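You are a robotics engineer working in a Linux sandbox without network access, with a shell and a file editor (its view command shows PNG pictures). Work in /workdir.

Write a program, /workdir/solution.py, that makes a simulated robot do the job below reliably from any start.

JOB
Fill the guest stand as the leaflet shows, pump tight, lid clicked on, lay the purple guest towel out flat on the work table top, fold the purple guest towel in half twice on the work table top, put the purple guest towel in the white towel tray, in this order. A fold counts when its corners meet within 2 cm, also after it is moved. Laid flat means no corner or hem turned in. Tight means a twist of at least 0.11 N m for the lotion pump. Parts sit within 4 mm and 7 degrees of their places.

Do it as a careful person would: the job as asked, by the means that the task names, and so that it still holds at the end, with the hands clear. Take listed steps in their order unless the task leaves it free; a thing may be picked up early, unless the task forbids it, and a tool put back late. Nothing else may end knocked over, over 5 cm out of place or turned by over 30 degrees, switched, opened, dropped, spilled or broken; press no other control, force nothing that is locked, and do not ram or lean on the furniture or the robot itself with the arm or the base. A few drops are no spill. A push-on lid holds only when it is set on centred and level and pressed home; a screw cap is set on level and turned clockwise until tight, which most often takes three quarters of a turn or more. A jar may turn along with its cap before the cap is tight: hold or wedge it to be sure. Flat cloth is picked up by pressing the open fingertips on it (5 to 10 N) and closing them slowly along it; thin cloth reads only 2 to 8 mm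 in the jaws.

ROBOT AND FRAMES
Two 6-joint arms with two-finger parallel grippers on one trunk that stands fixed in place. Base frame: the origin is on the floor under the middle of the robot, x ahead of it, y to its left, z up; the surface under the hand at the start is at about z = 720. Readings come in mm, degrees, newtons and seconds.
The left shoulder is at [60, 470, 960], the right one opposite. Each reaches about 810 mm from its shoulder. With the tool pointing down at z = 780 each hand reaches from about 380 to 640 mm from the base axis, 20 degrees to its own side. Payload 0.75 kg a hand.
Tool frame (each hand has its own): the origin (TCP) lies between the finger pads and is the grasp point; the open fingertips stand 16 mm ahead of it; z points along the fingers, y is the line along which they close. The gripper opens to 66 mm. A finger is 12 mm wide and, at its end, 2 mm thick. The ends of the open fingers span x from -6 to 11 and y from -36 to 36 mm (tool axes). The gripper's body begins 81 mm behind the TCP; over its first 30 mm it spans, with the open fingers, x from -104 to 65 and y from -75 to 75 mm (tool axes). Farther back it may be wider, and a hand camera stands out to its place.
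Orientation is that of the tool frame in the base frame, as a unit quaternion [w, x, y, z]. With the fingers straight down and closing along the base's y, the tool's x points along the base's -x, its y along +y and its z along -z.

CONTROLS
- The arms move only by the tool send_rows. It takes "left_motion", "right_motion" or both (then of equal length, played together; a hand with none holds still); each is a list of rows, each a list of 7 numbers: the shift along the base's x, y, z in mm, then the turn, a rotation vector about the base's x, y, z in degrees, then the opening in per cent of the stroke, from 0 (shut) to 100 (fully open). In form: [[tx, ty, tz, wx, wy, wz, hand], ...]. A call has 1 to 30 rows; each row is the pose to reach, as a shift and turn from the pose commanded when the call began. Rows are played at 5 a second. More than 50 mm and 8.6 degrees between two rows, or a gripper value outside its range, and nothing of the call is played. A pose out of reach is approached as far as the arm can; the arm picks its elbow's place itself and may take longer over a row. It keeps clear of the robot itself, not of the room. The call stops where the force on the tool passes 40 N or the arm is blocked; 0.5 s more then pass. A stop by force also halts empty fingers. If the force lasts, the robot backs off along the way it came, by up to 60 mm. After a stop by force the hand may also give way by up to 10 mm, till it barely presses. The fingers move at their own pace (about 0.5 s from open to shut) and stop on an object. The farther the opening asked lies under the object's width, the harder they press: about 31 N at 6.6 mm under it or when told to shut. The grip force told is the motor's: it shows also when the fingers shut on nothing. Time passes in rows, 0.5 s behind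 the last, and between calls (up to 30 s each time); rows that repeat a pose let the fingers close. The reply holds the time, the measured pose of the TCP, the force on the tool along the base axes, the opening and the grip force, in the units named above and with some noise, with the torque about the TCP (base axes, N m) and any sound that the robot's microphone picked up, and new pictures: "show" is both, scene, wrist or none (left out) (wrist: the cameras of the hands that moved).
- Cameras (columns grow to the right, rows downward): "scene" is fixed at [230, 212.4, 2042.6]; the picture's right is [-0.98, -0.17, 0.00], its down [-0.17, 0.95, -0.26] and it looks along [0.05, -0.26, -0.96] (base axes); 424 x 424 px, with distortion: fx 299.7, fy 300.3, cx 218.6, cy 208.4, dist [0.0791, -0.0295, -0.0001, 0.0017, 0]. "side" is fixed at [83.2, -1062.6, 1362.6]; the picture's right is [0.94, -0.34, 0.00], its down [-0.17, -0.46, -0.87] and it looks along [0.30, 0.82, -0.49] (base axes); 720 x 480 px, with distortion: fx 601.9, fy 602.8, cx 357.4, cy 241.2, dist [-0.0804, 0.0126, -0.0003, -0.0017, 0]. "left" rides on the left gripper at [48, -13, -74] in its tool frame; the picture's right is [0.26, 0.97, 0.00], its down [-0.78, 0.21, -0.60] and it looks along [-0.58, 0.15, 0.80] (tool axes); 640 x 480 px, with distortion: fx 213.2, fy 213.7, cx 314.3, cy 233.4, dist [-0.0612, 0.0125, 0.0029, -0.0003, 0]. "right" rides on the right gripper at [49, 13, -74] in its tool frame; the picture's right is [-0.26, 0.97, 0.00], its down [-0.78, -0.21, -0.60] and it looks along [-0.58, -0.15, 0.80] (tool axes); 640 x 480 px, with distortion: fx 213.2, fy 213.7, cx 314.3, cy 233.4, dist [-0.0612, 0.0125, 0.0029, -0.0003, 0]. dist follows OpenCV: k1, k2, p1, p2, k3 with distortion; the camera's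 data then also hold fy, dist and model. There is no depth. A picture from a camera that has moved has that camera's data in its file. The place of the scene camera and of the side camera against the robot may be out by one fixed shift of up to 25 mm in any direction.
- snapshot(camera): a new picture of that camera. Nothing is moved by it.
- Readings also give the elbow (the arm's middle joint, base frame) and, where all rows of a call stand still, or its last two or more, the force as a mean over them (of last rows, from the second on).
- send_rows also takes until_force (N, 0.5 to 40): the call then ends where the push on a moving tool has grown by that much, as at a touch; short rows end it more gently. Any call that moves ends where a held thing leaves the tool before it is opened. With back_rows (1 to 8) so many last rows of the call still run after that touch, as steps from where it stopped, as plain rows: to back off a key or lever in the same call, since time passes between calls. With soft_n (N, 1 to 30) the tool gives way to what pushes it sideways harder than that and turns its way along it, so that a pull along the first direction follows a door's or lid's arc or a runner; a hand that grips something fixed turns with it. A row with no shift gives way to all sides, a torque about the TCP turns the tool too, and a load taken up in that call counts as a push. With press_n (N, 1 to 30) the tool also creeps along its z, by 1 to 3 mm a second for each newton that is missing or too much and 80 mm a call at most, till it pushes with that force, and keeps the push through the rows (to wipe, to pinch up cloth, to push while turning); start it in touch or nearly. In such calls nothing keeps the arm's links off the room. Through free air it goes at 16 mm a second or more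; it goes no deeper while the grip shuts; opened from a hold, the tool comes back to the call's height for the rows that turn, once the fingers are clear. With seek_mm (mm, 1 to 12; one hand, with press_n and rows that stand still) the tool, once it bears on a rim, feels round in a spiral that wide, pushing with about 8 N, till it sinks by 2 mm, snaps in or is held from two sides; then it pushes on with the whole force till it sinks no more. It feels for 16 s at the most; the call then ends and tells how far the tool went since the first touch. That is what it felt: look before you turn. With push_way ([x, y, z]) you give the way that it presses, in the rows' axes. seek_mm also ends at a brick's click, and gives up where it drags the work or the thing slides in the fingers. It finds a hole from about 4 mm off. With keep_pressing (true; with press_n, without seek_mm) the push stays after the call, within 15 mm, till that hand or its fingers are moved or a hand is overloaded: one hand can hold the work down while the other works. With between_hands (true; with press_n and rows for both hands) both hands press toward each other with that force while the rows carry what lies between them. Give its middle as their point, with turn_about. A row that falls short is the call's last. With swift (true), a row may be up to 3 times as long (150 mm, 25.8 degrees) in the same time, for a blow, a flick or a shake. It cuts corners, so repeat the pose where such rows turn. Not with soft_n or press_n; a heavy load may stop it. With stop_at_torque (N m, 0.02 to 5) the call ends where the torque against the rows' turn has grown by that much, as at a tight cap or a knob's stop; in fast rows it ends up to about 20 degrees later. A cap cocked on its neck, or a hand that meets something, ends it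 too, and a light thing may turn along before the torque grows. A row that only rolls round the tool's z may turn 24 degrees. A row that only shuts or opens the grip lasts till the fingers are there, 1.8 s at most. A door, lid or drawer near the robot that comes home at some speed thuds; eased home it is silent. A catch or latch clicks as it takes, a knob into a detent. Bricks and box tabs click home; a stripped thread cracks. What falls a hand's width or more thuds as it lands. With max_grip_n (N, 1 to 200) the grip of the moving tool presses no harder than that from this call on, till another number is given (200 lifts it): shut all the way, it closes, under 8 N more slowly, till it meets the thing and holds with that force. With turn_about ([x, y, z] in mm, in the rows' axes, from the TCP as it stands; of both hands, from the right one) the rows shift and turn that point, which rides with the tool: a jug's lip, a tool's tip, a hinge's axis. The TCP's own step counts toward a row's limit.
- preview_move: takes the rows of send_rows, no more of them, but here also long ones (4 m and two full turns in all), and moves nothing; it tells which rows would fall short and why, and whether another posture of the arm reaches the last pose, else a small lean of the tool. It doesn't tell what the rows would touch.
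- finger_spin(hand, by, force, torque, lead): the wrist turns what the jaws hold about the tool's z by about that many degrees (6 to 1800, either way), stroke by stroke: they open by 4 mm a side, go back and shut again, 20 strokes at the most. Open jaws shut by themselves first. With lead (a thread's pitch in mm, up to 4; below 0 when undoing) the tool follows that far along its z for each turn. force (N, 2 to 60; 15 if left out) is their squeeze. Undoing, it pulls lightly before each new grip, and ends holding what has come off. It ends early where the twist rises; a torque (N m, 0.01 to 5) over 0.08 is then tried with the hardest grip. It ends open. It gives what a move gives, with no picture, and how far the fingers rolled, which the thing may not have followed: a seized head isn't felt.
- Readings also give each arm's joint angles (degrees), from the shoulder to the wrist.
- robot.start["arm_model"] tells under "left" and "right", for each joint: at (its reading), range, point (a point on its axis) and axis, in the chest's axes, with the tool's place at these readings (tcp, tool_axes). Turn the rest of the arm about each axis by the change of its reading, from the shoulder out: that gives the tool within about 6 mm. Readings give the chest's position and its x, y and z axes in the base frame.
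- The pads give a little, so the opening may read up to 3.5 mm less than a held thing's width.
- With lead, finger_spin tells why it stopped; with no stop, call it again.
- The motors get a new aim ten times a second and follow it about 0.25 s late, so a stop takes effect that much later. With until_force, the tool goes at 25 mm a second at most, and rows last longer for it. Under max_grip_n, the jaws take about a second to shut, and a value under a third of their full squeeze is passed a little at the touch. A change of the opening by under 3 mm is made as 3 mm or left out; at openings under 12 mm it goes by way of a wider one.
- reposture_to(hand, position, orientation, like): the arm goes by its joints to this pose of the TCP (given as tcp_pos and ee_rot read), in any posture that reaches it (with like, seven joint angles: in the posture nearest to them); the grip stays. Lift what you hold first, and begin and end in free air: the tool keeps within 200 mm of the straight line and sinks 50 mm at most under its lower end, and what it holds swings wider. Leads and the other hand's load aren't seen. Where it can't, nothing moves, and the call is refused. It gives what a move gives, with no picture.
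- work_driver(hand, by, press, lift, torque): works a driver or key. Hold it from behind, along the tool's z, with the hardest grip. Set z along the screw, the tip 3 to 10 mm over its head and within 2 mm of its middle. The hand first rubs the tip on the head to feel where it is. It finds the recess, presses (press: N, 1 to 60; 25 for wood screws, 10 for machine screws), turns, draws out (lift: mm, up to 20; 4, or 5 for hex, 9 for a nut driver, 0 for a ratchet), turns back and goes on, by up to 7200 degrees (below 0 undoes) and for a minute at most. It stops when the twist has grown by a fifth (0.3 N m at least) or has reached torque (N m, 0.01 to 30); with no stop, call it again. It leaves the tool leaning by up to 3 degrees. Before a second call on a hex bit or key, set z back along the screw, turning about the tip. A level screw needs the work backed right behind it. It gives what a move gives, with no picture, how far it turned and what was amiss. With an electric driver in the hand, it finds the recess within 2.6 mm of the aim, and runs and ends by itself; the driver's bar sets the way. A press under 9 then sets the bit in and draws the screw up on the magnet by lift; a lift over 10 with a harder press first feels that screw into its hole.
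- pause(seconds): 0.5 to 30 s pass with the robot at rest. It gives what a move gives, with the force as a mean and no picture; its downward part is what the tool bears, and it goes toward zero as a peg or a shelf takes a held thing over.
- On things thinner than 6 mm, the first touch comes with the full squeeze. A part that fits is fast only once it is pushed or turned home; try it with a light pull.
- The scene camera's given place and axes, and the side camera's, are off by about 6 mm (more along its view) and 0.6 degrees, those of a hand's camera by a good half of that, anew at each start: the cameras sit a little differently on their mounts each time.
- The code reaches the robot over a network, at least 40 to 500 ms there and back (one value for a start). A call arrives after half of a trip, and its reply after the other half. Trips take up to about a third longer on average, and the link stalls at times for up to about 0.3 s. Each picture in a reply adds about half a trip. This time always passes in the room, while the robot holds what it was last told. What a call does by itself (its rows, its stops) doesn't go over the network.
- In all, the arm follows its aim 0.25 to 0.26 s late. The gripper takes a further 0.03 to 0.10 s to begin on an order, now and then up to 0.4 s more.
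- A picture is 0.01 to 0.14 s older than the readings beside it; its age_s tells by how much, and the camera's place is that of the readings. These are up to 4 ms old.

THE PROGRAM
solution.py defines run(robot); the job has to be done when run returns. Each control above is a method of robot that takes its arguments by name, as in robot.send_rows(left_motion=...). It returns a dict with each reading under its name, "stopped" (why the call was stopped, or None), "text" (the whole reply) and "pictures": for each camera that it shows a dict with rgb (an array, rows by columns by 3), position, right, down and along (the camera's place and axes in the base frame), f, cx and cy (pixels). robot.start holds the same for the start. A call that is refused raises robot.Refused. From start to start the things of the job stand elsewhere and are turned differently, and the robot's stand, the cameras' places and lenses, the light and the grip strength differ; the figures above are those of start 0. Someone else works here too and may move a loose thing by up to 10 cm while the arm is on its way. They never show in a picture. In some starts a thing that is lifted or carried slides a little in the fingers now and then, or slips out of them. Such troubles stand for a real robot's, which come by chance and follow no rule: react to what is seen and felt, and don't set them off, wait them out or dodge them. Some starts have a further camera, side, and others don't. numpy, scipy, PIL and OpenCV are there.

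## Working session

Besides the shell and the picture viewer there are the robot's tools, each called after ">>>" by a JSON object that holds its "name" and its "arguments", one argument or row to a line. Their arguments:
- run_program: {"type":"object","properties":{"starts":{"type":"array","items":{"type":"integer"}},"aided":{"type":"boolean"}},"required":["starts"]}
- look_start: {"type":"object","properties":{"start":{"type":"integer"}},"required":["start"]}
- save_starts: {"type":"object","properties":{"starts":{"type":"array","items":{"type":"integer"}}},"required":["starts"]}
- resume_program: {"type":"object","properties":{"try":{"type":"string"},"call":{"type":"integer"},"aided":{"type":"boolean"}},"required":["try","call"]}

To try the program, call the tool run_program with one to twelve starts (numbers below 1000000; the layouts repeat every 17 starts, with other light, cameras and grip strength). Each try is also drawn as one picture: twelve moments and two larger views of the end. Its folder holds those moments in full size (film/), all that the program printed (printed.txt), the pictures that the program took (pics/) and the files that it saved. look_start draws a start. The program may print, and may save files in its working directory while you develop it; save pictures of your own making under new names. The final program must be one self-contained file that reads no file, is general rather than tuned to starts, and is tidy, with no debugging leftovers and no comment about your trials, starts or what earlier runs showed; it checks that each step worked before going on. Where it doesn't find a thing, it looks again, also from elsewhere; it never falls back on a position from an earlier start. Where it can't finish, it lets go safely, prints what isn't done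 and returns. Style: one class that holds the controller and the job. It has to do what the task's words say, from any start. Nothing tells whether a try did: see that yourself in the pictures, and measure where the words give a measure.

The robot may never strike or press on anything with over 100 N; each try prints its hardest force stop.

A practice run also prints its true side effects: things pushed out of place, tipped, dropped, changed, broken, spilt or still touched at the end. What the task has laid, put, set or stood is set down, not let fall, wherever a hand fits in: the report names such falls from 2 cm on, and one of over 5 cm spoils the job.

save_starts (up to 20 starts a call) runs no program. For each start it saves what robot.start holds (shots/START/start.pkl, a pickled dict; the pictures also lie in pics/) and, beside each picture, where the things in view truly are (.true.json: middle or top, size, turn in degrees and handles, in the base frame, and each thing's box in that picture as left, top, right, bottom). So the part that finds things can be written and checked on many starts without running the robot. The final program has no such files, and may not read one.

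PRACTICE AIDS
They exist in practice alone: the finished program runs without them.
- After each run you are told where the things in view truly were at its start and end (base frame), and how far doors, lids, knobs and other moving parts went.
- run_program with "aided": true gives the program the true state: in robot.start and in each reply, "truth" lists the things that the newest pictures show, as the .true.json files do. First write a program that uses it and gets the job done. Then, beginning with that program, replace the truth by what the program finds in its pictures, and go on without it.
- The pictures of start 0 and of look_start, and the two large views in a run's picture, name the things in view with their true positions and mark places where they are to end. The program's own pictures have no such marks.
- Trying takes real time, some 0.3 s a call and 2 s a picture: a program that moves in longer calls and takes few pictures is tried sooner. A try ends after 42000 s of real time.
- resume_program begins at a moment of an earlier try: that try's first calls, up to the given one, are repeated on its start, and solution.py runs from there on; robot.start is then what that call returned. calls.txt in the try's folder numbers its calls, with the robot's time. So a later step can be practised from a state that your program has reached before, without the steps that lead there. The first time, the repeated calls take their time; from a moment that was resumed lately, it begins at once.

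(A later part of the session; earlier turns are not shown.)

```bash
cd /workdir/dev && cat job_main.py cloth.py st.py build.py e22.py
```

```text
    # ------------------------------------------------------------ the whole job

    def free_hands(self):
        """Set down what the hands still hold and open them; a thing that was lost is noted where it fell."""
        if not self.load:
            self.put_down()
        elif not self.holds():
            self.note(self.load, np.r_[self.load_foot()[:2], self.ground(self.load_foot())])
            self.load = None
            self.grip({'right': STROKE})
        elif self.load not in ('pump', 'brush'):
            self.move('right', lifted(self.pose('right'), 20), speed=40)
            self.set_aside(self.spare_spot(self.load))
        elif self.load == 'pump' and np.linalg.norm(self.load_foot() - self.place_of('pump')) < 25:
            self.let_go()
        else:
            self.put_back()

    def attempt(self, step, *names):
        """Do a step; where it goes wrong, free the hands and begin it again."""
        for count in range(6):
            try:
                if count:
                    self.free_hands()
                return step(*names)
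            except Trouble as trouble:
                print(trouble); say('NOTE', trouble, len(self.robot.log))
        raise Trouble('a step went wrong six times')

    def find_towel_tray(self):
        self.locate_board('left', 'white tray', [420, 280])
        self.look_down('left', self.board('white tray')[:2, 3] + [-30, -130], 230, -50)

    def work(self):
        steps = [('find the things', self.survey),
                 ('stand the mug in its well', self.seat, 'mug'),
                 ('stand the flask in its well', self.seat, 'flask'),
                 ('set the pump on the flask', self.set_pump),
                 ('screw the pump tight', self.screw_pump),
                 ('turn the nozzle to the front', self.face_nozzle),
                 ('take the lid off the stand', self.park, 'lid'),
                 ('stand the toothbrush in its socket', self.stand_brush),
                 ('turn the bristles', self.face_bristles),
                 ('stand the pot in its well', self.seat, 'pot'),
                 ('stand the dish in its well', self.seat, 'dish'),
                 ('click the lid on', self.close_pot),
                 ('lay the soap in its dish', self.lay_soap),
                 ('find the towel tray', self.find_towel_tray),
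                 ('lay the towel out and fold it twice', self.fold_towel),
                 ('put the towel in its tray', self.stow_towel)]
        try:
            while steps:
                say('==', steps[0][0], '(%d)' % mark(self, self.robot), self.reply['time'])
                self.attempt(*steps[0][1:])
                steps.pop(0)
                if len(steps) == 3: self.look_down('right', self.board('stand')[:3, 3]); say('STAND', [rel(self.robot, n)[5:] for n in list(NAMES)[:8]])
        except (Trouble, self.robot.Refused) as trouble:
            print(f'Given up: {trouble}. Not done: {", ".join(step[0] for step in steps)}.'); say('NOTE given up', trouble)
        for step, *names in [(self.free_hands,)] + [(self.stand_by, hand) for hand in HANDS]:
            try:
                step(*names)
            except (Trouble, self.robot.Refused) as trouble:
                print(trouble)


def run(robot):
    Job(robot).work()


# ---------------------------------------------------------------- the towel

LONG, SHORT = 355.0, 275.0
HALF_STRIP = 72.0                                         # half its width when folded once
FOLDED = 174.0                                            # its length when folded twice
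THIN = 0.8                                                # the least that cloth reads in the jaws
INSET = 11.0                                              # a corner is held this far along its hem
BITE, SPRING = 44.0, 33.0                                 # how much of the strip's end is pinched up, and springs out when let go
STAGGER = 8.0                                             # the first fold's top layer is set off by this: it comes out of the second longer
FACING = {'left': -90.0, 'right': 90.0}                   # headings of the hands when they hold an edge between them
CELL = 2.0
GRID = np.stack(np.meshgrid(np.arange(130, 850, CELL), np.arange(-560, 560, CELL), indexing='ij'), -1)


def purple(tint):
    """From 0 to 1: how much of each pixel is the towel's colour."""
    return np.clip(np.minimum((tint[..., 1] + tint[..., 0] - 0.1) / 0.6, (tint[..., 0] + 0.3) / 0.2), 0, 1)


def towel_outline(views, level=TABLE + 3):
    """The towel's outline from above, counterclockwise in steps of CELL, and which of its points border on what no view shows."""
    cloth, weight = np.zeros((2, *GRID.shape[:2]))
    for view in views:
        points = np.dstack([GRID, np.full(GRID.shape[:2], level)])
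        pixels = project(view.pic, view.cam, points)
        steep = unit(view.cam[:3, 3] - points)[..., 2] ** 12 * (sample(1 - view.hidden, pixels, cv2.BORDER_CONSTANT) > 0)
        cloth, weight = cloth + steep * sample(purple(view.tint), pixels), weight + steep
    seen = weight > 0.6 ** 12
    mask = cv2.morphologyEx((seen & (cloth > weight / 2)).astype(np.uint8), cv2.MORPH_CLOSE, np.ones((3, 3), np.uint8))
    contours = cv2.findContours(mask, cv2.RETR_EXTERNAL, cv2.CHAIN_APPROX_NONE)[0]
    if not contours:
        return np.zeros((0, 2)), np.zeros(0, bool)
    columns, rows = max(contours, key=cv2.contourArea)[:, 0].T
    points, unsure = GRID[rows, columns], cv2.dilate(1 - seen.astype(np.uint8), np.ones((5, 5), np.uint8))[rows, columns]
    points = sum(np.roll(points, k, 0) for k in (-1, 0, 1)) / 3
    along = np.r_[0, np.cumsum(np.linalg.norm(np.roll(points, -1, 0) - points, axis=1))]
    even = [np.interp(np.arange(0, along[-1], CELL), along[:-1], v, period=along[-1]) for v in (*points.T, unsure)]
    return np.stack(even[:2], 1), even[2] > 0


def cross(a, b):
    return a[..., 0] * b[..., 1] - a[..., 1] * b[..., 0]


def area_of(outline):
    return cross(outline, np.roll(outline, -1, 0)).sum() / 2


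def corners_of(outline, unsure):
    """The outline's corners, each with its place, its two edges' directions, its angle and how cleanly it is cut."""
    def ahead(steps):
        return np.roll(outline, -steps, 0) - outline

    angles = np.degrees(np.arctan2(cross(ahead(9), ahead(-9)), (ahead(9) * ahead(-9)).sum(1))) % 360
    corners = []
    for k in np.flatnonzero((angles < 130) & (angles <= np.min([np.roll(angles, s) for s in range(-10, 11)], axis=0))):
        sides = [outline[(k + sign * np.arange(3, 19)) % len(outline)] for sign in (1, -1)]
        if unsure[(k + np.arange(-8, 9)) % len(outline)].any():
            continue
        edges = unit([side[-5:].mean(0) - side[:5].mean(0) for side in sides])
        rough = max(np.abs(cross(side - side.mean(0), edge)).max() for side, edge in zip(sides, edges))
        angle = np.degrees(np.arctan2(cross(*edges), edges[0] @ edges[1])) % 360
        blunt, point = 0.0, outline[k]
        if 40 < angle < 140:
            meeting = sides[0].mean(0) + edges[0] * cross(sides[1].mean(0) - sides[0].mean(0), edges[1]) / cross(*edges)
            blunt = np.linalg.norm(meeting - point)
            point = meeting if blunt < 6 else point
        if angle < 135:
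            corners.append(SimpleNamespace(point=point, edges=edges, inward=unit(edges.sum(0)), angle=angle,
                                           flaw=rough + blunt, index=k))
    return corners


def doubt_in(corner):
    """How little a corner of the outline looks like one of the towel's own."""
    return corner.flaw + max((corner.angle - 100) / 3, (80 - corner.angle) / 12, 0)


def on_outline(outline, a, b):
    """Whether a hem between two corners can lie all along the outline."""
    return min((b.index - a.index) % len(outline), (a.index - b.index) % len(outline)) * CELL < LONG + 30


def edge_of(outline, unsure, point, outward, half):
    """The outline's edge that faces outward, within half to either side of point: where it passes point, and which way it faces."""
    axes = np.array([outward, [-outward[1], outward[0]]])
    out, along = ((outline - point) @ axes.T).T
    facing = unit(np.roll(outline, -3, 0) - np.roll(outline, 3, 0)) @ axes[1] > 0.85
    chosen = facing & ~unsure & (np.abs(along) < half) & (np.abs(out) < 110)
    if chosen.sum() * CELL < 0.7 * half:
        return None
    slope, level = theilslopes(out[chosen], along[chosen], method='joint')[:2]
    return point + level * axes[0], unit(axes[0] - slope * axes[1])


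def middle_of(outline, unsure, point, outward):
    """The middle of the folded towel's end at point, measured from its far side, the first fold, or else from its near side."""
    far = np.array([outward[1], -outward[0]]) * np.sign(outward[1])
    for way, half in ((far, HALF_STRIP), (-far, SHORT / 4)):
        side = edge_of(outline, unsure, point - 50 * outward + half * way, way, 35)
        if side:
            return point + ((side[0] - point) @ way - half) * way
    return point


def rectangle_of(corners):
    """If there are four corners: the far ones by hand, and the lengths of the sides from the far one round; else None."""
    if len(corners) != 4:
        return None
    points = np.array([corner.point for corner in corners])
    k = np.argmax(points[:, 0] + np.roll(points[:, 0], -1))
    return {'right': corners[k], 'left': corners[(k + 1) % 4]}, np.roll(np.linalg.norm(np.roll(points, -1, 0) - points, axis=1), -k)


def box_of(outline, toward):
    """The least rectangle round an outline: the middle of its side that faces most that way, which way it faces, and
    the rectangle's size along and across that."""
    middle, size, angle = cv2.minAreaRect(outline.astype(np.float32))
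    k = max(range(4), key=lambda k: turn([0, 0, angle + 90 * k])[:2, 0] @ toward)
    outward, size = turn([0, 0, angle + 90 * k])[:2, 0], np.roll(size, k)
    return middle + size[0] / 2 * outward, outward, size
from dd import *
def layer_corners(view, point, axes, level, dbg=None):
    """The corners of the folded towel's layers that show from above point: the ends of sharp edges that run along the axes."""
    steps = np.arange(-45, 70, 0.5)
    points = point + steps[:, None, None] * axes[0] + steps[None, :, None] * axes[1]
    pixels = project(view.pic, view.cam, np.dstack([points, np.full(points.shape[:2], level)]))
    shown = sample(1 - view.hidden, pixels, cv2.BORDER_CONSTANT) > 0
    cloth = cv2.morphologyEx((shown & (sample(purple(view.tint), pixels) > 0.5)).astype(np.uint8), cv2.MORPH_OPEN, np.ones((5, 5), np.uint8))
    image = sample(np.sqrt(view.pic['rgb'].astype(np.float32) + 20), pixels)
    image = cv2.GaussianBlur(image, (0, 0), 1.3) - cv2.GaussianBlur(image, (0, 0), 5)
    runs = []
    for way in (0, 1):
        slope = np.linalg.norm(cv2.GaussianBlur(np.gradient(image.swapaxes(0, way), axis=0), (7, 1), 0), axis=2)
        inside, visible = cloth.swapaxes(0, way), shown.swapaxes(0, way)
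        edge = (slope > K * np.median(slope[inside > 0])) & (slope >= cv2.dilate(slope, np.ones((7, 1), np.uint8))) & \
            (slope > 0.35 * cv2.dilate(slope, np.ones((19, 1), np.uint8))) & visible & (cv2.dilate(inside, np.ones((9, 9), np.uint8)) > 0)
        edge = cv2.dilate(edge.astype(np.uint8), np.ones((3, 1), np.uint8))
        run = np.zeros_like(slope)
        for k in range(len(steps) - 2, -1, -1):
            run[:, k] = (cv2.dilate(run[:, k + 1], np.ones((1 + 2 * (k % 2), 1), np.uint8))[:, 0] + 0.5) * (0.6 + 0.4 * edge[:, k])
        runs.append(run.swapaxes(0, way).copy())
    if dbg is not None: dbg += [pixels, runs]
    around = [cv2.dilate(run, np.ones((9, 9), np.uint8)) for run in runs]
    return np.concatenate([points[(runs[k] > 14) & (runs[k] >= around[k]) & (around[1 - k] > 2.5)] + 1.5 * axes[1 - k] for k in (0, 1)])
K=float(os.environ.get('K',4.5))



sp=lambda c:cdist(c[:,:2],c[:,:2]).max(initial=0)
def samples(tags):
  for name,T,D in runs('055'):
    for l in T:
        if l.startswith('AXIS'): ang=float(l.split()[2])
        w=l.split(' ',5)
        if w[0]=='VIEW' and w[1] in tags and w[3]=='0':
            v=at(D,w[2],int(w[4])); c=np.array(eval(w[5]),float)
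            if w[1][0]=='f': ang=angle_of(c[3]-c[0]); c=c[:2] if w[2]=='right' else c[2:]
            left=turn([0,0,ang])[:2,0]; ax=np.array([[left[1],-left[0]],left*(-1 if w[1][0]=='f' and w[2]=='left' else 1)])
            yield name[4:]+' '+w[1],v,c,ax
if __name__=='__main__':
    ims=[]
    for name,v,c,ax in samples(sys.argv[1].split(',')):
        dbg=[]; p=c[:,:2].mean(0); z=c[:,2].mean(); cs=layer_corners(v,p,ax,z,dbg=dbg); im=sample(v.pic['rgb'],dbg[0]).copy()
        im[(dbg[1][0]>3)&(np.indices(im.shape[:2])[1]%4==0)]=(255,255,0); im[(dbg[1][1]>3)&(np.indices(im.shape[:2])[0]%4==0)]=(0,255,255)
        for q in cs: cv2.circle(im,tuple(((q-p)@ax.T*2+90).astype(int)[::-1].tolist()),5,(255,0,0),2)
        ims.append(label(im[::-1,::-1],'%s %.0f / %.0f'%(name,sp(cs),sp(c)))); print(name,'%.0f/%.0f'%(sp(cs),sp(c)),end='; ')
    grid(ims[:24],6)
import sys,os,pickle,base64
parts=['core.py','arms.py','shapes.py','things.py','cloth.py','job_base.py','job_stand.py','job_towel.py','job_main.py']
os.chdir('/workdir/dev')
src=''.join(open(p).read() for p in parts if os.path.exists(p))
open('lib.py','w').write(src)
if len(sys.argv)>1:
    saved='SAVED = None\n'
    if len(sys.argv)>2:
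        run,n=sys.argv[2].split(':'); saved='SAVED = %r\n'%base64.b64encode(pickle.load(open(f'../runs/{run}/marks.pkl','rb'))[int(n)])
    tail='' if sys.argv[1]=='final' else open('hooks.py').read()+saved+open(sys.argv[1]).read()
    open('../solution.py','w').write(src+tail)
class Cap(Exception): pass
def body(J, L):
    call, cap = J.call, [1300]
    def capped(*a, **k):
        if J.reply['time'] > cap[0]: raise Cap()
        return call(*a, **k)
    J.call = capped; find = J.find_towel_tray; began = []
    def towel(): cap[0] = J.reply['time'] + 1100; began.append(1); return find()
    J.find_towel_tray = towel
    global mark
    old = mark
    def mark(J, L):
        kept = {k: J.__dict__.pop(k) for k in ('call', 'find_towel_tray')}; n = old(J, L); J.__dict__.update(kept); return n
    try: J.work()
    except Cap: say('NOTE capped'); print('CAPPED')
    except Exception as e: print('CRASH', repr(e)); say(traceback.format_exc())
    if not began:
        cap[0] = 1e9; J.load = None; J.grip({'right': STROKE}); J.move('right', lifted(J.pose('right'), 80))
        J.attempt(towel); J.attempt(J.fold_towel); J.stow_towel()
def run(robot): dev(robot, body)
```

```bash
cd /workdir/dev && sed -n 248,270p job_towel.py && cat job_base.py hooks.py
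```

```text
            near, slant, headings = near + [40, -65], 20, {hand: headings[hand] + 20 for hand in HANDS}
        self.lead(both((370 - slant, span, hang + 10)), headings)
        self.call('pause', seconds=1)
        self.lead(both((260 - slant, span, hang - 35), (75, span, 50), (28, last, 12)), headings, within=8, show=True)
        self.release({hand: stops[0] for hand, stops in both((28, last, 12)).items()}, headings, -0.3 * turn([0, 0, slant])[:2, 0], 30)
        return span

    def draw_out(self, corners):
        """Let the towel hang by the first corner that can be had, and draw it down across the table so that others show."""
        hand, corner = next(((hand, corner) for corner in corners for hand in HANDS[::-1]
                             if self.corner_grasp(hand, corner, corner.point) is not None), (None, None))
        if not hand:
            raise Trouble('no corner of the towel can be taken')
        near, side = self.towel_place(), SIDE[hand]
        self.stand_by(OTHER[hand])
        self.take_corner(hand, corner, corner.point)
        self.move(hand, lifted(self.pose(hand), 100))
        stops = [np.r_[near + [ahead, side * across], height] for ahead, across, height in ((190, -130, 430), (90, 150, 12))]
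        self.lead({hand: stops[:1]}, FACING, speed=100)
        self.call('pause', seconds=1.5)
        self.lead({hand: stops[1:]}, FACING)
        self.release({hand: stops[1]}, FACING, np.zeros(2), 36)



# ---------------------------------------------------------------- the job

class Trouble(Exception):
    """A step that could not be done."""


class Job:
    """Drives both arms, keeps an estimate of where they and the things are, and does the job.

    The estimate is a Kalman filter. Per arm it holds six joint offsets, a shift and a small error
    that changes with posture; per board (the stand and the trays) its place and turn on the table."""

    DRIFT = np.array([1.0, 1.0, 1.0, 0.25, 0.25, 0.25])
    PLAY, CREEP = 0.1, 0.01
    CROWDED = 'the arm would meet the other arm'

    def __init__(self, robot):
        self.robot, self.reply = robot, robot.start
        self.arm = {hand: arm_of(robot.start, hand) for hand in HANDS}
        self.q = {hand: self.arm[hand]['at'] for hand in HANDS}
        self.opening = {hand: STROKE for hand in HANDS}
        self.part = {'left': np.arange(15), 'right': 15 + np.arange(15)}
        self.part.update({name: 30 + 3 * k + np.arange(3) for k, name in enumerate(BOARDS)})
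        self.state, self.cov = np.zeros(39), np.eye(39)
        self.known, self.empty = set(), {'dish', 'flask', 'mug', 'socket'}
        self.table = {hand: np.array([200.0, 160, 100]) for hand in HANDS}
        self.trail = {hand: TRAIL.copy() for hand in HANDS}
        self.trail_cov = {hand: TRAIL_SPREAD[:, None] ** 2 * np.diag([2, 1, 1, 1]) for hand in HANDS}
        self.aim, self.goal, self.stands, self.load, self.in_hand = {}, {}, {}, None, None
        self.mount, self.fresh, self.heard = {}, dict(robot.start['pictures']), ''
        self.adrift, self.taken_at, self.as_taken = set(), None, None
        self.hem, self.fold, self.near_misses = [], None, 0
        for hand in HANDS:
            self.first_guess(hand)
            self.take(robot.start, hand)
            self.guess_aim(hand)
            self.fit_mount(hand, robot.start['pictures'][hand])

    # ------------------------------------------------------------ where the hands are

    def first_guess(self, hand):
        """The joints may be off by degrees, but over the table the tool's place is off by millimetres only."""
        arm = self.arm[hand]
        q, _ = arm_joints(arm, frame([440, 250 if hand == 'left' else -300, 820], tool_axes()), arm['at'], 30)
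        mix = np.eye(15)
        mix[6:9, :6] = -arm_pose(arm, q)[1][:3]
        spread = np.r_[[1.8] * 6, [3.5] * 3, self.DRIFT]
        self.cov[np.ix_(self.part[hand], self.part[hand])] = mix @ np.diag(spread ** 2) @ mix.T

    def reading(self, hand):
        w, x, y, z = self.reply[hand + '_ee_rot']
        return frame(self.reply[hand + '_tcp_pos'], Rotation.from_quat([x, y, z, w]).as_matrix())

    def take(self, reply, hand):
        self.reply = reply
        q, _ = arm_joints(self.arm[hand], self.reading(hand), np.array(reply[hand + '_joint angles'])[JOINTS])
        kept, drift = np.exp(-np.linalg.norm(q - self.q[hand]) / 60), self.part[hand][9:]
        self.state[drift] *= kept
        self.cov[drift] *= kept
        self.cov[:, drift] *= kept
        self.cov[drift, drift] += (1 - kept ** 2 + self.PLAY * (kept < 0.999)) * self.DRIFT ** 2
        self.cov[range(30, 39), range(30, 39)] += self.CREEP * np.tile([1, 1, 0.1], 3) * (kept < 0.999)
        self.trail_cov[hand][:, 0, 0] += 0.002 * (kept < 0.999) + 0.25 * (1 - kept) ** 2
        self.q[hand] = q

    def error_rows(self, hand, q):
        """The rows that give, from the state, how far the tool lies from its reading at q."""
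        rows = np.zeros((6, len(self.state)))
        rows[:, self.part[hand]] = np.c_[arm_pose(self.arm[hand], q)[1], np.eye(6, 3), np.eye(6)]
        return rows

    def pose(self, hand, q=None):
        """Where the tool truly is, now or at the readings q."""
        q = self.q[hand] if q is None else q
        return nudged(arm_pose(self.arm[hand], q)[0], self.error_rows(hand, q) @ self.state)

    def joints_for(self, hand, goal, q=None):
        """The readings at which the tool truly is at goal, and the room they leave to their limits."""
        q = self.q[hand] if q is None else q
        for _ in range(2):
            error = self.error_rows(hand, q) @ self.state
            q, room = arm_joints(self.arm[hand], nudged(goal, -error), q)
        return q, room

    def gap(self, hand):
        return self.reply[hand + '_opening']

    def push(self, hand):
        """How hard the hand presses down, in newtons."""
        return self.reply.get(hand + '_mean force', self.reply[hand + '_force'])[2]

    # ------------------------------------------------------------ moving

    def call(self, control, **arguments):
        """Use a control and take in its readings; gives why the robot stopped, or None."""
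        reply = getattr(self.robot, control)(**arguments)
        self.fresh = dict(reply.get('pictures') or {})
        self.heard += ''.join(line for line in reply['text'].splitlines() if line.startswith('heard'))
        for hand in HANDS:
            self.take(reply, hand)
        stopped = reply['stopped'] or next((why for why in (self.CROWDED, 'out of reach') if why in reply['text']), None)
        if stopped:
            say('  STOP', len(self.robot.log), reply['stopped'], extra(reply))
            for hand in (hand for hand in HANDS if hand + '_motion' in arguments):
                self.guess_aim(hand)
                self.adrift.add(hand)
        return stopped

    def glide(self, paths, openings=None, speed=150.0, show=False, touch=False, pressed=False, **options):
        """Move hands through lists of true poses, together; returns why the robot stopped, or None.

        While a joint moves it is commanded ahead by as much as it trails, which is learnt on the way.
        With touch the path may end inside something, which the soft arm then presses on; pressed paths
        go on from where the last one ended and are commanded as they are."""
        paths = {hand: [self.goal[hand] if pressed else self.pose(hand)] + list(np.reshape(path, (-1, 4, 4)))
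                 for hand, path in paths.items()}
        legs = np.array([[offset(b, a) for a, b in zip(path, path[1:])] for path in paths.values()])
        legs = np.maximum(np.linalg.norm(legs[..., :3], axis=2) / speed, np.linalg.norm(legs[..., 3:], axis=2) / 36)
        knots = np.r_[0, np.cumsum(legs.max(0) + 1e-3)]
        count = int(np.ceil(5 * knots[-1] + min(2.0, 10 * knots[-1])))
        pace = np.minimum(np.minimum(np.arange(count) + 1, count - np.arange(count)), 3.0)
        times = knots[-1] * np.cumsum(pace) / pace.sum()
        commands, ends, sizes = {}, {}, dict(self.opening)
        for hand, path in paths.items():
            q, way, aims = self.q[hand], np.zeros(6), [self.aim[hand]]
            for pose in along_path(path, knots, times):
                before, q = q, within_range(self.arm[hand], self.joints_for(hand, pose, q)[0])
                way = np.clip(way + (q - before) / 0.08, -1, 1) * (not pressed)
                aims.append(self.aim_for(hand, q, way))
            ends[hand], self.goal[hand] = (aims[-1], way, self.aim_for(hand, q, 0 * way)), self.pose(hand, q)
            commands[hand] = [arm_pose(self.arm[hand], aim)[0] for aim in aims + [ends[hand][2]]]
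        self.opening.update(openings or {})
        for rows in np.array_split(np.arange(1, count + 2), count // 28 + 1):
            motions = {}
            for hand in paths:
                size = np.interp(rows, [0, count], [sizes[hand], self.opening[hand]]) * 100 / STROKE
                motions[hand + '_motion'] = self.rows_for([commands[hand][k] for k in np.r_[rows[0] - 1, rows]], size)
            stopped = self.call('send_rows', show='wrist' if show and rows[-1] > count else 'none', **motions, **options)
            if stopped:
                return stopped
        for hand, (aim, way, self.aim[hand]) in ends.items():
            if touch or pressed:
                continue
            miss = np.inf if hand in self.adrift else np.linalg.norm(offset(self.goal[hand], self.pose(hand))[:3])
            self.adrift.discard(hand)
            if miss < 14:
                self.learn_trail(hand, aim, way)
            if miss > 7:
                self.guess_aim(hand)
        return None

    def aim_for(self, hand, q, way):
        """The command under which the joints come to q, moving this way."""
        return q + (trail_terms(self.arm[hand], q, way) * self.trail[hand]).sum(1)

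    def learn_trail(self, hand, aim, way):
        """Learn from where the joints have stopped; an offset means that the command is not where it was thought to be."""
        terms, cov = trail_terms(self.arm[hand], self.q[hand], way), self.trail_cov[hand]
        for j in np.flatnonzero(np.abs(way) > 0.99):
            gain = cov[j] @ terms[j] / (terms[j] @ cov[j] @ terms[j] + 0.14 ** 2)
            self.trail[hand][j] += gain * np.clip(aim[j] - self.q[hand][j] - terms[j] @ self.trail[hand][j], -1.5, 1.5)
            cov[j] -= np.outer(gain, terms[j] @ cov[j])
        self.aim[hand] = self.aim[hand] - self.trail[hand][:, 0]
        self.trail[hand] = np.clip(self.trail[hand], TRAIL - 2.5 * TRAIL_SPREAD, TRAIL + 2.5 * TRAIL_SPREAD) * [0, 1, 1, 1]

    def guess_aim(self, hand):
        """The robot has chosen the command itself; take it to be the one under which the arm rests where it does."""
        self.aim[hand], self.goal[hand] = self.aim_for(hand, self.q[hand], np.zeros(6)), self.pose(hand)

    @staticmethod
    def rows_for(poses, sizes):
        """Rows that lead from the first pose through the others, within the limits on a row's length and turn."""
        rows, last = [], poses[0]
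        for pose, size in zip(poses[1:], sizes):
            step = offset(pose, last)
            last = nudged(last, step / max(1.0, np.linalg.norm(step[:3]) / 49, np.linalg.norm(step[3:]) / 8.4))
            rows.append([*offset(last, poses[0]).tolist(), float(size)])
        return rows

    def move(self, hand, path, opening=None, **options):
        return self.glide({hand: path}, None if opening is None else {hand: opening}, **options)

    def settle(self, hand, goal, within=0.6, tries=4):
        """Correct the hand until it is at goal."""
        for _ in range(tries):
            error = offset(goal, self.pose(hand))
            if np.linalg.norm(error * [1, 1, 0.5, 1, 1, 0.5]) < within:
                break
            self.move(hand, goal, speed=40)

    def grip(self, openings, rows=3):
        """Change the hands' openings over so many rows, with the arms still."""
        motions = {hand + '_motion': [[0.0] * 6 + [float(s) * 100 / STROKE]
                                      for s in np.r_[np.linspace(self.opening[hand], size, rows + 1)[1:], size]]
                   for hand, size in openings.items()}
        self.opening.update(openings)
        self.call('send_rows', **motions)

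    # ------------------------------------------------------------ looking

    def fit_mount(self, hand, pic):
        """Find the camera's true place on the hand from the edges of the fingers."""
        given, edges = inverse(self.reading(hand)) @ camera_pose(pic), finger_edges(self.gap(hand))
        dark = np.ones(len(edges), bool), np.tile([-1.0, 0, 0], (len(edges), 1))
        change = fit_edges(lab_image(pic['rgb']), lambda x: project(pic, nudged(given, x), edges), lambda x, c: dark,
                           np.zeros(6), [2.5] * 3 + [0.3] * 3, [24, 14, 8, 4, 2])[0]
        self.mount[hand] = nudged(given, change)

    def look(self, hand):
        """A view from the hand's camera, with the estimate brought up to date from the boards in it."""
        pic = self.fresh.pop(hand, None) or self.robot.snapshot(camera=hand)['pictures'][hand]
        view = SimpleNamespace(pic=pic, lab=lab_image(pic['rgb']), cam=self.pose(hand) @ self.mount[hand],
                               hidden=finger_mask(pic, self.mount[hand], self.gap(hand)), hand=hand)
        colour = table_colour(pic, view.cam, view.hidden)
        if colour is not None:
            self.table[hand] = colour
        view.tint = tint_of(pic['rgb'], self.table[hand])
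        view.covered = view.hidden | self.load_mask(view)
        for name in sorted(self.known):
            self.sight(view, name)
        return view

    def board(self, name):
        return board_pose(self.state[self.part[name]])

    def fit_board(self, view, name, state, cov):
        """Fit a board's outline in a view; gives the new state and covariance, the share of its edges
        that were found and how many those are."""
        rows = np.r_[self.error_rows(view.hand, self.q[view.hand]), np.eye(len(state))[self.part[name]]]
        start, spread = rows @ state, rows @ cov @ rows.T
        read = arm_pose(self.arm[view.hand], self.q[view.hand])[0]

        def camera(x):
            return inverse(board_pose(x[6:])) @ nudged(read, x[:6]) @ self.mount[view.hand]

        chords, contrast = board_outline(name, camera(start)[:3, 3], self.empty)
        pixels = project(view.pic, camera(start), chords[:, 0])
        free = ~blocked(apply(board_pose(start[6:]), chords[:, 0]), view.cam[:3, 3], self.cylinders()) & \
            (np.linalg.norm(chords[:, 0] - camera(start)[:3, 3], axis=1) < 480)
        shown = free & (sample(1 - view.covered, pixels, cv2.BORDER_CONSTANT) > 0)
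        if shown.sum() < 30:
            return state, cov, 0.0, 0
        doubt = np.sqrt(sum((project(view.pic, camera(start + 0.1 * e), chords[shown, 0]) - pixels[shown]) ** 2
                            for e in np.linalg.cholesky(spread).T).sum(1)) / 0.1
        reaches = [r for r in (30, 20, 12, 8) if r < 4 * np.median(doubt)] + [5, 3]
        x, left, seen, miss = fit_edges(view.lab, lambda x: project(view.pic, camera(x), chords),
                                        lambda x, c: (free & (sample(view.covered, c[:, 0]) == 0), contrast),
                                        start, spread, reaches)
        if seen.sum() < 30:
            return state, cov, 0.0, 0
        gain = cov @ rows.T @ np.linalg.inv(spread)
        found = miss[seen] < 1.0
        return state + gain @ (x - start), cov - gain @ (spread - left) @ gain.T, found.mean(), found.sum()

    def adopt(self, view, state, cov):
        self.state, self.cov = state, (cov + cov.T) / 2
        view.cam = self.pose(view.hand) @ self.mount[view.hand]

    def sight(self, view, name):
        """Update the estimate from a board; where it fits poorly, the arm or the board may have shifted."""
        state, cov, share, found = self.fit_board(view, name, self.state, self.cov)
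        if found and share < 0.75:
            wider, loose = self.cov.copy(), np.r_[self.part[view.hand][9:], self.part[name]]
            wider[loose, loose] += np.r_[3 * self.DRIFT, 2.5, 2.5, 0.8] ** 2
            again = self.fit_board(view, name, self.state, wider)
            if again[2] > share + 0.12:
                state, cov, share, found = again
        if share > 0.55:
            self.adopt(view, state, cov)
        elif found:
            self.find_board(view, name, 0.75, 70)

    def find_board(self, view, name, least=0.6, edges=30):
        """Search a view for a board, wherever it stands; tells whether it was found."""
        part, fits = self.part[name], []
        for guess in board_guesses(name, view):
            state, cov = self.state.copy(), self.cov.copy()
            state[part], cov[part], cov[:, part] = guess, 0, 0
            cov[part, part] = np.array([20.0, 20.0, 6.0]) ** 2
            fits.append(self.fit_board(view, name, state, cov))
        state, cov, share, found = max(fits, key=lambda fit: fit[3])
        if share < least or found < edges:
            return False
        self.adopt(view, state, cov)
        self.known.add(name)
        return True


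# ================================================================ development only
import pickle, time, traceback
np.set_printoptions(suppress=True, linewidth=200, precision=1)
class Logged:
    def __init__(s, robot):
        s.robot, s.start, s.Refused, s.log, s.job, s.truth = robot, robot.start, robot.Refused, [], None, {}
        s.note(robot.start)
    def note(s, r):
        for t in r.get('truth') or []: s.truth[t['name']] = t
    def __getattr__(s, name):
        f = getattr(s.robot, name)
        def g(**k):
            r = f(**k); s.note(r)
            light = dict(r); light['pictures'] = {c: {a: b for a, b in p.items() if a != 'rgb'} for c, p in (r.get('pictures') or {}).items()}
            s.log.append({'name': name, 'args': k, 'reply': light}); return r
        return g
def say(*a): print(*a, file=open('log.txt', 'a'))
def dev(robot, body):
    L = Logged(robot); views = []; L.marks, L.first, L.side = {}, 0, 'side' in robot.start['pictures']
    if SAVED:
        import base64; d, L.first, L.side, L.truth = pickle.loads(base64.b64decode(SAVED)); J = Job.__new__(Job); J.__dict__.update(d, robot=L)
    else: J = Job(L)
    look = J.look
    def spy(hand, *a, **k):
        v = look(hand, *a, **k); w = SimpleNamespace(cam=v.cam, pic={a: b for a, b in v.pic.items() if a != 'rgb'}, more=dict(boards={b: J.board(b) for b in BOARDS}, load=J.load, in_hand=J.in_hand, stands=dict(J.stands))); views.append((len(L.log), hand, w, J.pose(hand), J.gap(hand), dict(L.truth))); return v
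    J.look = spy
    try: body(J, L)
    except Exception as e: print('CRASH', repr(e)); say(traceback.format_exc())
    pickle.dump(L.marks, open('marks.pkl', 'wb'))
    V = [dict(call=n, hand=h, cam=v.cam, pose=p, gap=g, truth=t, tag=getattr(v, 'tag', None), **v.more,
              pic={a: b for a, b in v.pic.items() if a != 'rgb'}) for n, h, v, p, g, t in views]
    pickle.dump(dict(start=robot.start, log=L.log, views=V, state=J.state, cov=J.cov, mount=J.mount, table=J.table, opening=J.opening,
                     known=J.known), open('log.pkl', 'wb'))
NAMES = {'mug': 'tooth mug', 'flask': 'lotion flask', 'pot': 'cotton wool pot', 'dish': 'round soap dish', 'soap': 'round rose soap', 'pump': 'lotion pump', 'lid': 'wooden pot lid', 'brush': 'guest toothbrush', 'towel': 'purple guest towel', 'stand': 'guest stand'}
def rel(L, n):
    if NAMES[n] not in L.truth: return ''
    t, s = L.truth[NAMES[n]], L.truth['guest stand']; p = apply(inverse(board_pose([*s['centre'][:2], s['yaw'] + 90])), [*t['centre'][:2], t['foot_top_z'][0]])
    return 'TRUE %s %s tilt %s yaw %s' % (n, p.round(), t['tilt'], t['yaw'])
def extra(r): return [x[:150] for x in r['text'].split('\n') if not x.startswith(('left_', 'left joints', 'chest', 'right_', 'right joints', 'time', 'pictures', 'truth'))]
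def tw(L):
    if 'purple guest towel' not in L.truth: return np.zeros((4, 3)), 0, 0
    t = L.truth['purple guest towel']; return np.array(t['own_corners']), t['lies_open'], t['top_z']
def peek(J, L, tag, cam='side'):
    L.snapshot(camera=cam if L.side else 'scene'); c, o, z = tw(L); d = lambda a, b: np.linalg.norm((c[a] - c[b])[:2]).round(); say(tag, *(['SPREAD', max(d(a, b) for a in range(4) for b in range(4))] if tag.isupper() else []), len(L.log), '(%d)' % mark(J, L), c.round().astype(int).tolist(), o, z, 'gap', J.gap('left'), J.gap('right'))
def mark(J, L):
    d = {k: v for k, v in J.__dict__.items() if k not in ('robot', 'look')}; d['fresh'] = {}; d['reply'] = {k: v for k, v in J.reply.items() if k != 'pictures'}
    n = L.first + len(L.log); L.marks[n] = pickle.dumps((d, n, L.side, L.truth)); return n
def calib(J):
    v = J.look('right'); J.find_board(v, 'blue tray'); J.find_board(v, 'stand')
    J.look_down('right', J.board('blue tray')[:3, 3]); J.look_down('right', J.board('stand')[:3, 3], 220, 40)
    J.locate_board('left', 'white tray', [420, 280]); J.look_down('left', J.board('white tray')[:2, 3] + [-30, -130], 230, -50)
def show_corners(o, cs): say('outline', round(area_of(o) / LONG / SHORT, 2), [(c.point.round().astype(int).tolist(), round(c.angle), round(c.flaw)) for c in cs])
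```

```bash
cd /workdir/dev && cat core.py arms.py
```

```text
from itertools import combinations
from types import SimpleNamespace

import cv2
import numpy as np
from scipy.ndimage import gaussian_filter1d
from scipy.spatial.distance import cdist
from scipy.spatial.transform import Rotation
from scipy.stats import theilslopes


# ---------------------------------------------------------------- geometry

def unit(v):
    v = np.asarray(v, float)
    return v / np.maximum(np.linalg.norm(v, axis=-1, keepdims=True), 1e-9)


def turn(vector):
    """Rotation matrix of a rotation vector given in degrees."""
    return cv2.Rodrigues(np.radians(np.asarray(vector, float)))[0]


def turn_of(matrix):
    """Rotation vector, in degrees, of a rotation matrix."""
    return np.degrees(Rotation.from_matrix(matrix).as_rotvec())


def frame(position=(0, 0, 0), axes=None):
    pose = np.eye(4)
    pose[:3, 3] = position
    if axes is not None:
        pose[:3, :3] = axes
    return pose


def inverse(pose):
    return frame(-pose[:3, :3].T @ pose[:3, 3], pose[:3, :3].T)


def apply(pose, points):
    return np.asarray(points, float) @ pose[:3, :3].T + pose[:3, 3]


def nudged(pose, change):
    """The pose shifted by change[:3] and turned about its own origin by change[3:]."""
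    return frame(pose[:3, 3] + change[:3], turn(change[3:6]) @ pose[:3, :3])


def offset(pose, base):
    """The change for which nudged(base, change) is pose."""
    return np.r_[pose[:3, 3] - base[:3, 3], turn_of(pose[:3, :3] @ base[:3, :3].T)]


def wrap(angle, period=360.0):
    return (angle + period / 2) % period - period / 2


def angle_of(way):
    return np.degrees(np.arctan2(way[1], way[0]))


def ring(centre, radius, count=40):
    """A level circle as short chords, counterclockwise: an array of count x 2 x 3."""
    a = np.linspace(0, 2 * np.pi, count, endpoint=False)[:, None] + [0, 0.01]
    return np.asarray(centre, float) + radius * np.stack([np.cos(a), np.sin(a), 0 * a], -1)


def stroke(start, end, count):
    """A straight line as short chords, like ring."""
    s = ((np.arange(count) + 0.5) / count)[:, None] + [0, 0.002]
    return np.asarray(start, float) + s[..., None] * (np.asarray(end, float) - start)


# ---------------------------------------------------------------- cameras

def camera_pose(pic):
    axes = np.stack([pic['right'], pic['down'], pic['along']], 1)
    return frame(pic['position'], Rotation.from_matrix(axes).as_matrix())


def project(pic, cam, points):
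    q = (np.asarray(points, float) - cam[:3, 3]) @ cam[:3, :3]
    depth = np.maximum(q[..., 2], 1e-3)
    x, y = np.clip(q[..., 0] / depth, -4, 4), np.clip(q[..., 1] / depth, -4, 4)
    k1, k2, p1, p2, k3 = pic.get('dist', np.zeros(5))
    r2 = np.minimum(x * x + y * y, 4.0)
    g = 1 + r2 * (k1 + r2 * (k2 + r2 * k3))
    u = x * g + 2 * p1 * x * y + p2 * (r2 + 2 * x * x)
    v = y * g + p1 * (r2 + 2 * y * y) + 2 * p2 * x * y
    return np.stack([pic['cx'] + pic['f'] * u, pic['cy'] + pic.get('fy', pic['f']) * v], -1)


def rays(pic, cam, pixels):
    lens = np.array([[pic['f'], 0, pic['cx']], [0, pic.get('fy', pic['f']), pic['cy']], [0, 0, 1.0]])
    flat = cv2.undistortPointsIter(np.asarray(pixels, float).reshape(-1, 1, 2), lens,
                                   np.asarray(pic.get('dist', np.zeros(5)), float), None, None,
                                   (cv2.TERM_CRITERIA_COUNT, 12, 0)).reshape(-1, 2)
    return np.c_[flat, np.ones(len(flat))] @ cam[:3, :3].T


def on_level(pic, cam, pixels, z):
    d = rays(pic, cam, pixels)
    return cam[:3, 3] + d * ((z - cam[2, 3]) / np.minimum(d[:, 2], -1e-3))[:, None]


def sample(image, pixels, border=cv2.BORDER_REPLICATE):
    grid = np.asarray(pixels, np.float32)
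    flat = grid.reshape(-1, 2)
    padded = np.zeros((-(-len(flat) // 512) * 512, 2), np.float32)
    padded[:len(flat)] = flat
    out = cv2.remap(image, padded.reshape(-1, 512, 2), None, cv2.INTER_LINEAR, borderMode=border)
    return out.reshape((-1,) + image.shape[2:])[:len(flat)].reshape(grid.shape[:-1] + image.shape[2:])


def lab_image(rgb):
    return cv2.cvtColor(cv2.GaussianBlur(rgb.astype(np.float32) / 255, (0, 0), 0.6), cv2.COLOR_RGB2Lab)


# ---------------------------------------------------------------- fitting outlines to edges

def normals_of(chords):
    """Unit normals of projected chords; they point out of a ring that is seen from above."""
    along = unit(chords[:, 1] - chords[:, 0])
    return np.c_[-along[:, 1], along[:, 0]]


def edges_near(lab, chords, contrast, reach):
    """The three best edges across each chord: offsets along the normal, strengths, steps in lightness.

    contrast is, per chord, the expected change of (L, a, b) along the normal; zero takes any change."""
    normal = normals_of(chords)
    steps = np.arange(-reach - 1.5, reach + 1.51, 0.5)
    line = chords[:, None, 0] + steps[None, :, None] * normal[:, None]
    side = normal[:, None, ::-1] * [1, -1]
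    profile = sum(sample(lab, line + k * side) for k in (-1, 0, 1)) / 3
    slope = (profile[:, 2:] - profile[:, :-2])
    free = ~contrast.any(axis=1)
    score = np.where(free[:, None], np.linalg.norm(slope, axis=2), (slope * contrast[:, None]).sum(2))
    before, here, after = score[:, :-2], score[:, 1:-1], score[:, 2:]
    peaks = np.where((here >= before) & (here > after), here, 0)
    best = np.argsort(-peaks, axis=1)[:, :3]
    rows = np.arange(len(chords))[:, None]
    fine = 0.5 * (before - after)[rows, best] / np.minimum((before - 2 * here + after)[rows, best], -1e-6)
    return steps[2:-2][best] + 0.5 * np.clip(fine, -1, 1), peaks[rows, best], slope[:, 1:-1, 0][rows, best]


def fit_edges(lab, outline, usable, start, spread, reaches, weak=1.2):
    """Adjust the numbers x until the chords outline(x), in pixels, lie on the picture's edges.

    usable(x, chords) gives which chords can be seen and their contrasts; spread is how far x is
    expected to lie from start (deviations or a covariance). Returns x, its covariance, and per
    chord whether it was seen and how far from an edge it ended."""
    x = start = np.asarray(start, float)
    spread = np.asarray(spread, float)
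    prior = np.zeros((len(x) + 1,) * 2)
    prior[:-1, :-1] = np.diag(spread ** -2.0) if spread.ndim == 1 else np.linalg.inv(spread)
    prior[-1, -1] = 0.25 ** -2
    bloom, h, w = 0.0, lab.shape[0], lab.shape[1]
    for reach in reaches:
        chords = outline(x)
        seen, contrast = usable(x, chords)
        seen = seen & (np.abs(chords[:, 0] - [w / 2, h / 2]) < [w / 2 - 4, h / 2 - 4]).all(1)
        miss = np.full(len(chords), np.inf)
        if seen.sum() < 5:
            return x, np.linalg.inv(prior)[:-1, :-1], seen, miss
        chords = chords[seen]
        normal = normals_of(chords)
        found, strength, step = edges_near(lab, chords, contrast[seen], reach)
        worth = np.clip((strength - weak) / (3 * weak), 0, 1) * np.sqrt(strength.clip(0) / strength[:, :1].clip(1e-6))
        glare = -np.tanh(step / 6)
        slopes = np.stack([((outline(x + 0.05 * e)[seen, 0] - chords[:, 0]) * normal).sum(1) / 0.05
                           for e in np.eye(len(x))], 1)
        rows, change = np.arange(len(chords)), np.r_[np.zeros(len(x)), bloom]
        for scale in np.geomspace(max(reach * 0.5, 0.7), max(reach * 0.16, 0.45), 6):
            error = found - (slopes @ change[:-1])[:, None] - glare * change[-1]
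            weights = worth / (1 + (error / scale) ** 2) ** 2
            pick = weights.argmax(1)
            weight = weights[rows, pick] / (1.6 * scale) ** 2
            jac = np.c_[slopes, glare[rows, pick]]
            info = jac.T @ (jac * weight[:, None]) + prior
            change = np.linalg.solve(info, jac.T @ (weight * found[rows, pick]) - prior @ np.r_[x - start, 0])
        x, bloom = x + change[:-1], change[-1]
        miss[seen] = np.where(worth[rows, pick] > 0, np.abs(error[rows, pick]), np.inf)
    return x, np.linalg.inv(info)[:-1, :-1], seen, miss


# ---------------------------------------------------------------- the fingers as the hand's camera sees them

# Points of one finger as (tool x, distance out from its gripping face, tool z).
FINGER_EDGES = [((15.7, 17.5, -21.0), (8.9, 2.8, 13.0), 30), ((7.4, 0.1, 14.8), (0.1, 0, 14.5), 8),
                ((-1.8, 0.2, 12.4), (-21.4, 5.6, -41.1), 30)]
FINGER_HULLS = [
    [(8.5, 0, 14.8), (8.5, 2, 14.8), (-1, 0, 14.6), (-26.5, 7, -55), (-22, 9, -62), (19.6, 26, -41), (19, 6, -41)],
    [(x, y, z) for y in (6, 28) for x, z in ((19, -41), (25, -48), (27, -54), (25, -59), (19, -68), (-15, -68))]]


def on_finger(points, side, opening):
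    return (np.asarray(points, float) + [0, opening / 2, 0]) * [1, side, 1]


def finger_edges(opening):
    return np.concatenate([stroke(*on_finger([a, b][::-side], side, opening), count)
                           for side in (-1, 1) for a, b, count in FINGER_EDGES])


def finger_mask(pic, mount, opening, margin=4):
    """Where the fingers hide the room, for a camera at mount in the tool frame."""
    mask = np.zeros(pic['rgb'].shape[:2], np.uint8)
    blend = np.linspace(0, 1, 7)[:, None, None, None]
    for side in (-1, 1):
        for hull in FINGER_HULLS:
            corners = on_finger(hull, side, opening)
            pixels = project(pic, mount, blend * corners[:, None] + (1 - blend) * corners[None]).reshape(-1, 2)
            cv2.fillConvexPoly(mask, cv2.convexHull(np.round(pixels).astype(np.int32)), 1)
    return cv2.dilate(mask, np.ones((2 * margin + 1,) * 2, np.uint8))


# ---------------------------------------------------------------- the arms

HANDS = ('left', 'right')
SIDE, OTHER = {'left': 1, 'right': -1}, {'left': 'right', 'right': 'left'}
TABLE = 720.0
STROKE = 66.0
TIP = np.array([3.7, 0.0, 14.7])                          # middle of the fingertips in the tool frame
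PAD = np.array([2.0, 0.0, 14.7])                          # where a round thing's axis passes between them
WRIST, LINK = np.array([0, 0, -200.0]), 303.0             # the wrist's joint in the tool frame; length of upper arm and forearm
PEDESTAL = (180.0, 833.0)                                 # front and top of the robot's own stand
HEADINGS = sorted(range(-120, 121, 10), key=abs)          # the ways that a hand may face, the best first
JOINTS = [0, 1, 3, 4, 5, 6]
LEAST = np.array([-360, -360, 24, -360, 8, -360])         # the elbow and the wrist are never to be straight

# A moving joint trails its command by: an offset, sag per load, friction, and friction per load (degrees).
TRAIL = np.array([[0, 0, 0.2, 0], [0, 1.35, 0.3, 0.5], [0, 0.7, 0.43, 0], [0, 0, 0.1, 0], [0, 0, 0.2, 0], [0, 0, 0.18, 0]])
TRAIL_SPREAD = np.array([[0.3, 0, 0.07, 0], [0.7, 0.3, 0.15, 0.2], [0.5, 0.4, 0.1, 0.1], [0.3, 0, 0.05, 0],
                         [0.4, 0, 0.07, 0], [0.3, 0, 0.07, 0]])


def arm_of(start, hand):
    model = start['arm_model'][hand]
    chest = frame(start['chest position'], np.array(start['chest axes']).T)
    tool = frame(model['tcp'], Rotation.from_matrix(np.array(model['tool_axes']).T).as_matrix())
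    return {'axes': unit(np.array(model['axis'])[JOINTS]) @ chest[:3, :3].T,
            'points': apply(chest, np.array(model['point'])[JOINTS]), 'tool': chest @ tool,
            'at': np.array(model['at'])[JOINTS], 'range': np.maximum(np.array(model['range'])[JOINTS], LEAST[:, None])}


def arm_pose(arm, q):
    """The tool's pose at the joint angles q, and its change per degree of each joint."""
    pose, axes, points = np.eye(4), [], []
    for axis, point, angle in zip(arm['axes'], arm['points'], q - arm['at']):
        axes.append(pose[:3, :3] @ axis)
        points.append(apply(pose, point))
        spin = turn(axis * angle)
        pose = pose @ frame(point - spin @ point, spin)
    pose = pose @ arm['tool']
    return pose, np.r_[np.radians(np.cross(axes, pose[:3, 3] - np.array(points))).T, np.transpose(axes)]


def trail_terms(arm, q, way):
    """Per joint, what the numbers of TRAIL are multiplied with at q, when it moves this way (-1 to 1)."""
    pose, slopes = arm_pose(arm, q)
    load = (slopes[2] + np.radians(np.cross(slopes[3:].T, -100 * pose[:3, 2]))[:, 2]) / np.radians(400)
    return np.c_[np.ones(6), load, way, way * np.abs(load)]


def arm_joints(arm, goal, q, rounds=12):
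    """Joint angles near q that bring the tool to goal, and the room they leave to their limits."""
    scale = np.array([1, 1, 1, 4, 4, 4.0])
    for _ in range(rounds):
        pose, slopes = arm_pose(arm, q)
        error, slopes = offset(goal, pose) * scale, slopes * scale[:, None]
        if np.abs(error).max() < 0.02:
            return q, np.min([q - arm['range'][:, 0], arm['range'][:, 1] - q])
        step = np.linalg.solve(slopes.T @ slopes + 0.01 * np.eye(6), slopes.T @ error)
        q = q + step * min(1.0, 30 / np.abs(step).max())
    return q, -np.abs(error).max()


def within_range(arm, q):
    """The joint angles q kept off their limits; where the elbow would be too straight, the wrist is drawn in toward the shoulder."""
    return np.clip(q + max(0.0, LEAST[2] - q[2]) * np.array([0, -0.5, 1, 0, -0.5, 0]), *(arm['range'] + [0.5, -1]).T)


def forearm(arm, pose):
    """Points along the forearm's axis, with the tool at pose."""
    wrist, shoulder = apply(pose, WRIST), arm['points'][1]
    half = (wrist - shoulder) / 2
    up = unit(np.cross(half, np.cross([0, 0, 1], half)))
    return np.linspace(wrist, shoulder + half + up * np.sqrt(max(0.0, LINK ** 2 - half @ half)), 12)


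def arm_points(hand, arm, pose):
    """Points all round a hand at pose and its forearm, with room to spare."""
    shares = np.array(np.meshgrid(*[(0, 0.5, 1)] * 3)).reshape(3, -1).T
    boxes = [low - 12 + shares * (high - low + 24) for low, high in hand_boxes(hand, 30)[:10]]
    return np.concatenate([apply(pose, np.concatenate(boxes))] + [forearm(arm, pose) + 70 * way for way in np.r_[np.eye(3), -np.eye(3)]])


def tool_axes(heading=0.0, lean=0.0, sideways=0.0):
    """Fingers down with the camera looking toward heading, then leant that way and to the left of it."""
    return turn([0, 0, heading]) @ turn([0, -lean, 0]) @ turn([sideways, 0, 0]) @ np.diag([-1.0, 1, -1])


def heading_of(pose):
    return np.degrees(np.arctan2(-pose[0, 1], pose[1, 1]))


def tool_at(point, axes, held=TIP):
    """The tool pose that brings held, a point in the tool frame, to point."""
    return frame(np.asarray(point, float) - axes @ held, axes)


def lifted(pose, height):
    return frame(pose[:3, 3] + [0, 0, height], pose[:3, :3])


def along_path(poses, knots, times):
    """Poses at the given times on the polyline through poses, which are passed at the times knots."""
    out = []
    for t in times:
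        k = min(np.searchsorted(knots, t, 'right') - 1, len(poses) - 2)
        out.append(nudged(poses[k], offset(poses[k + 1], poses[k]) * (t - knots[k]) / (knots[k + 1] - knots[k])))
    return out
```

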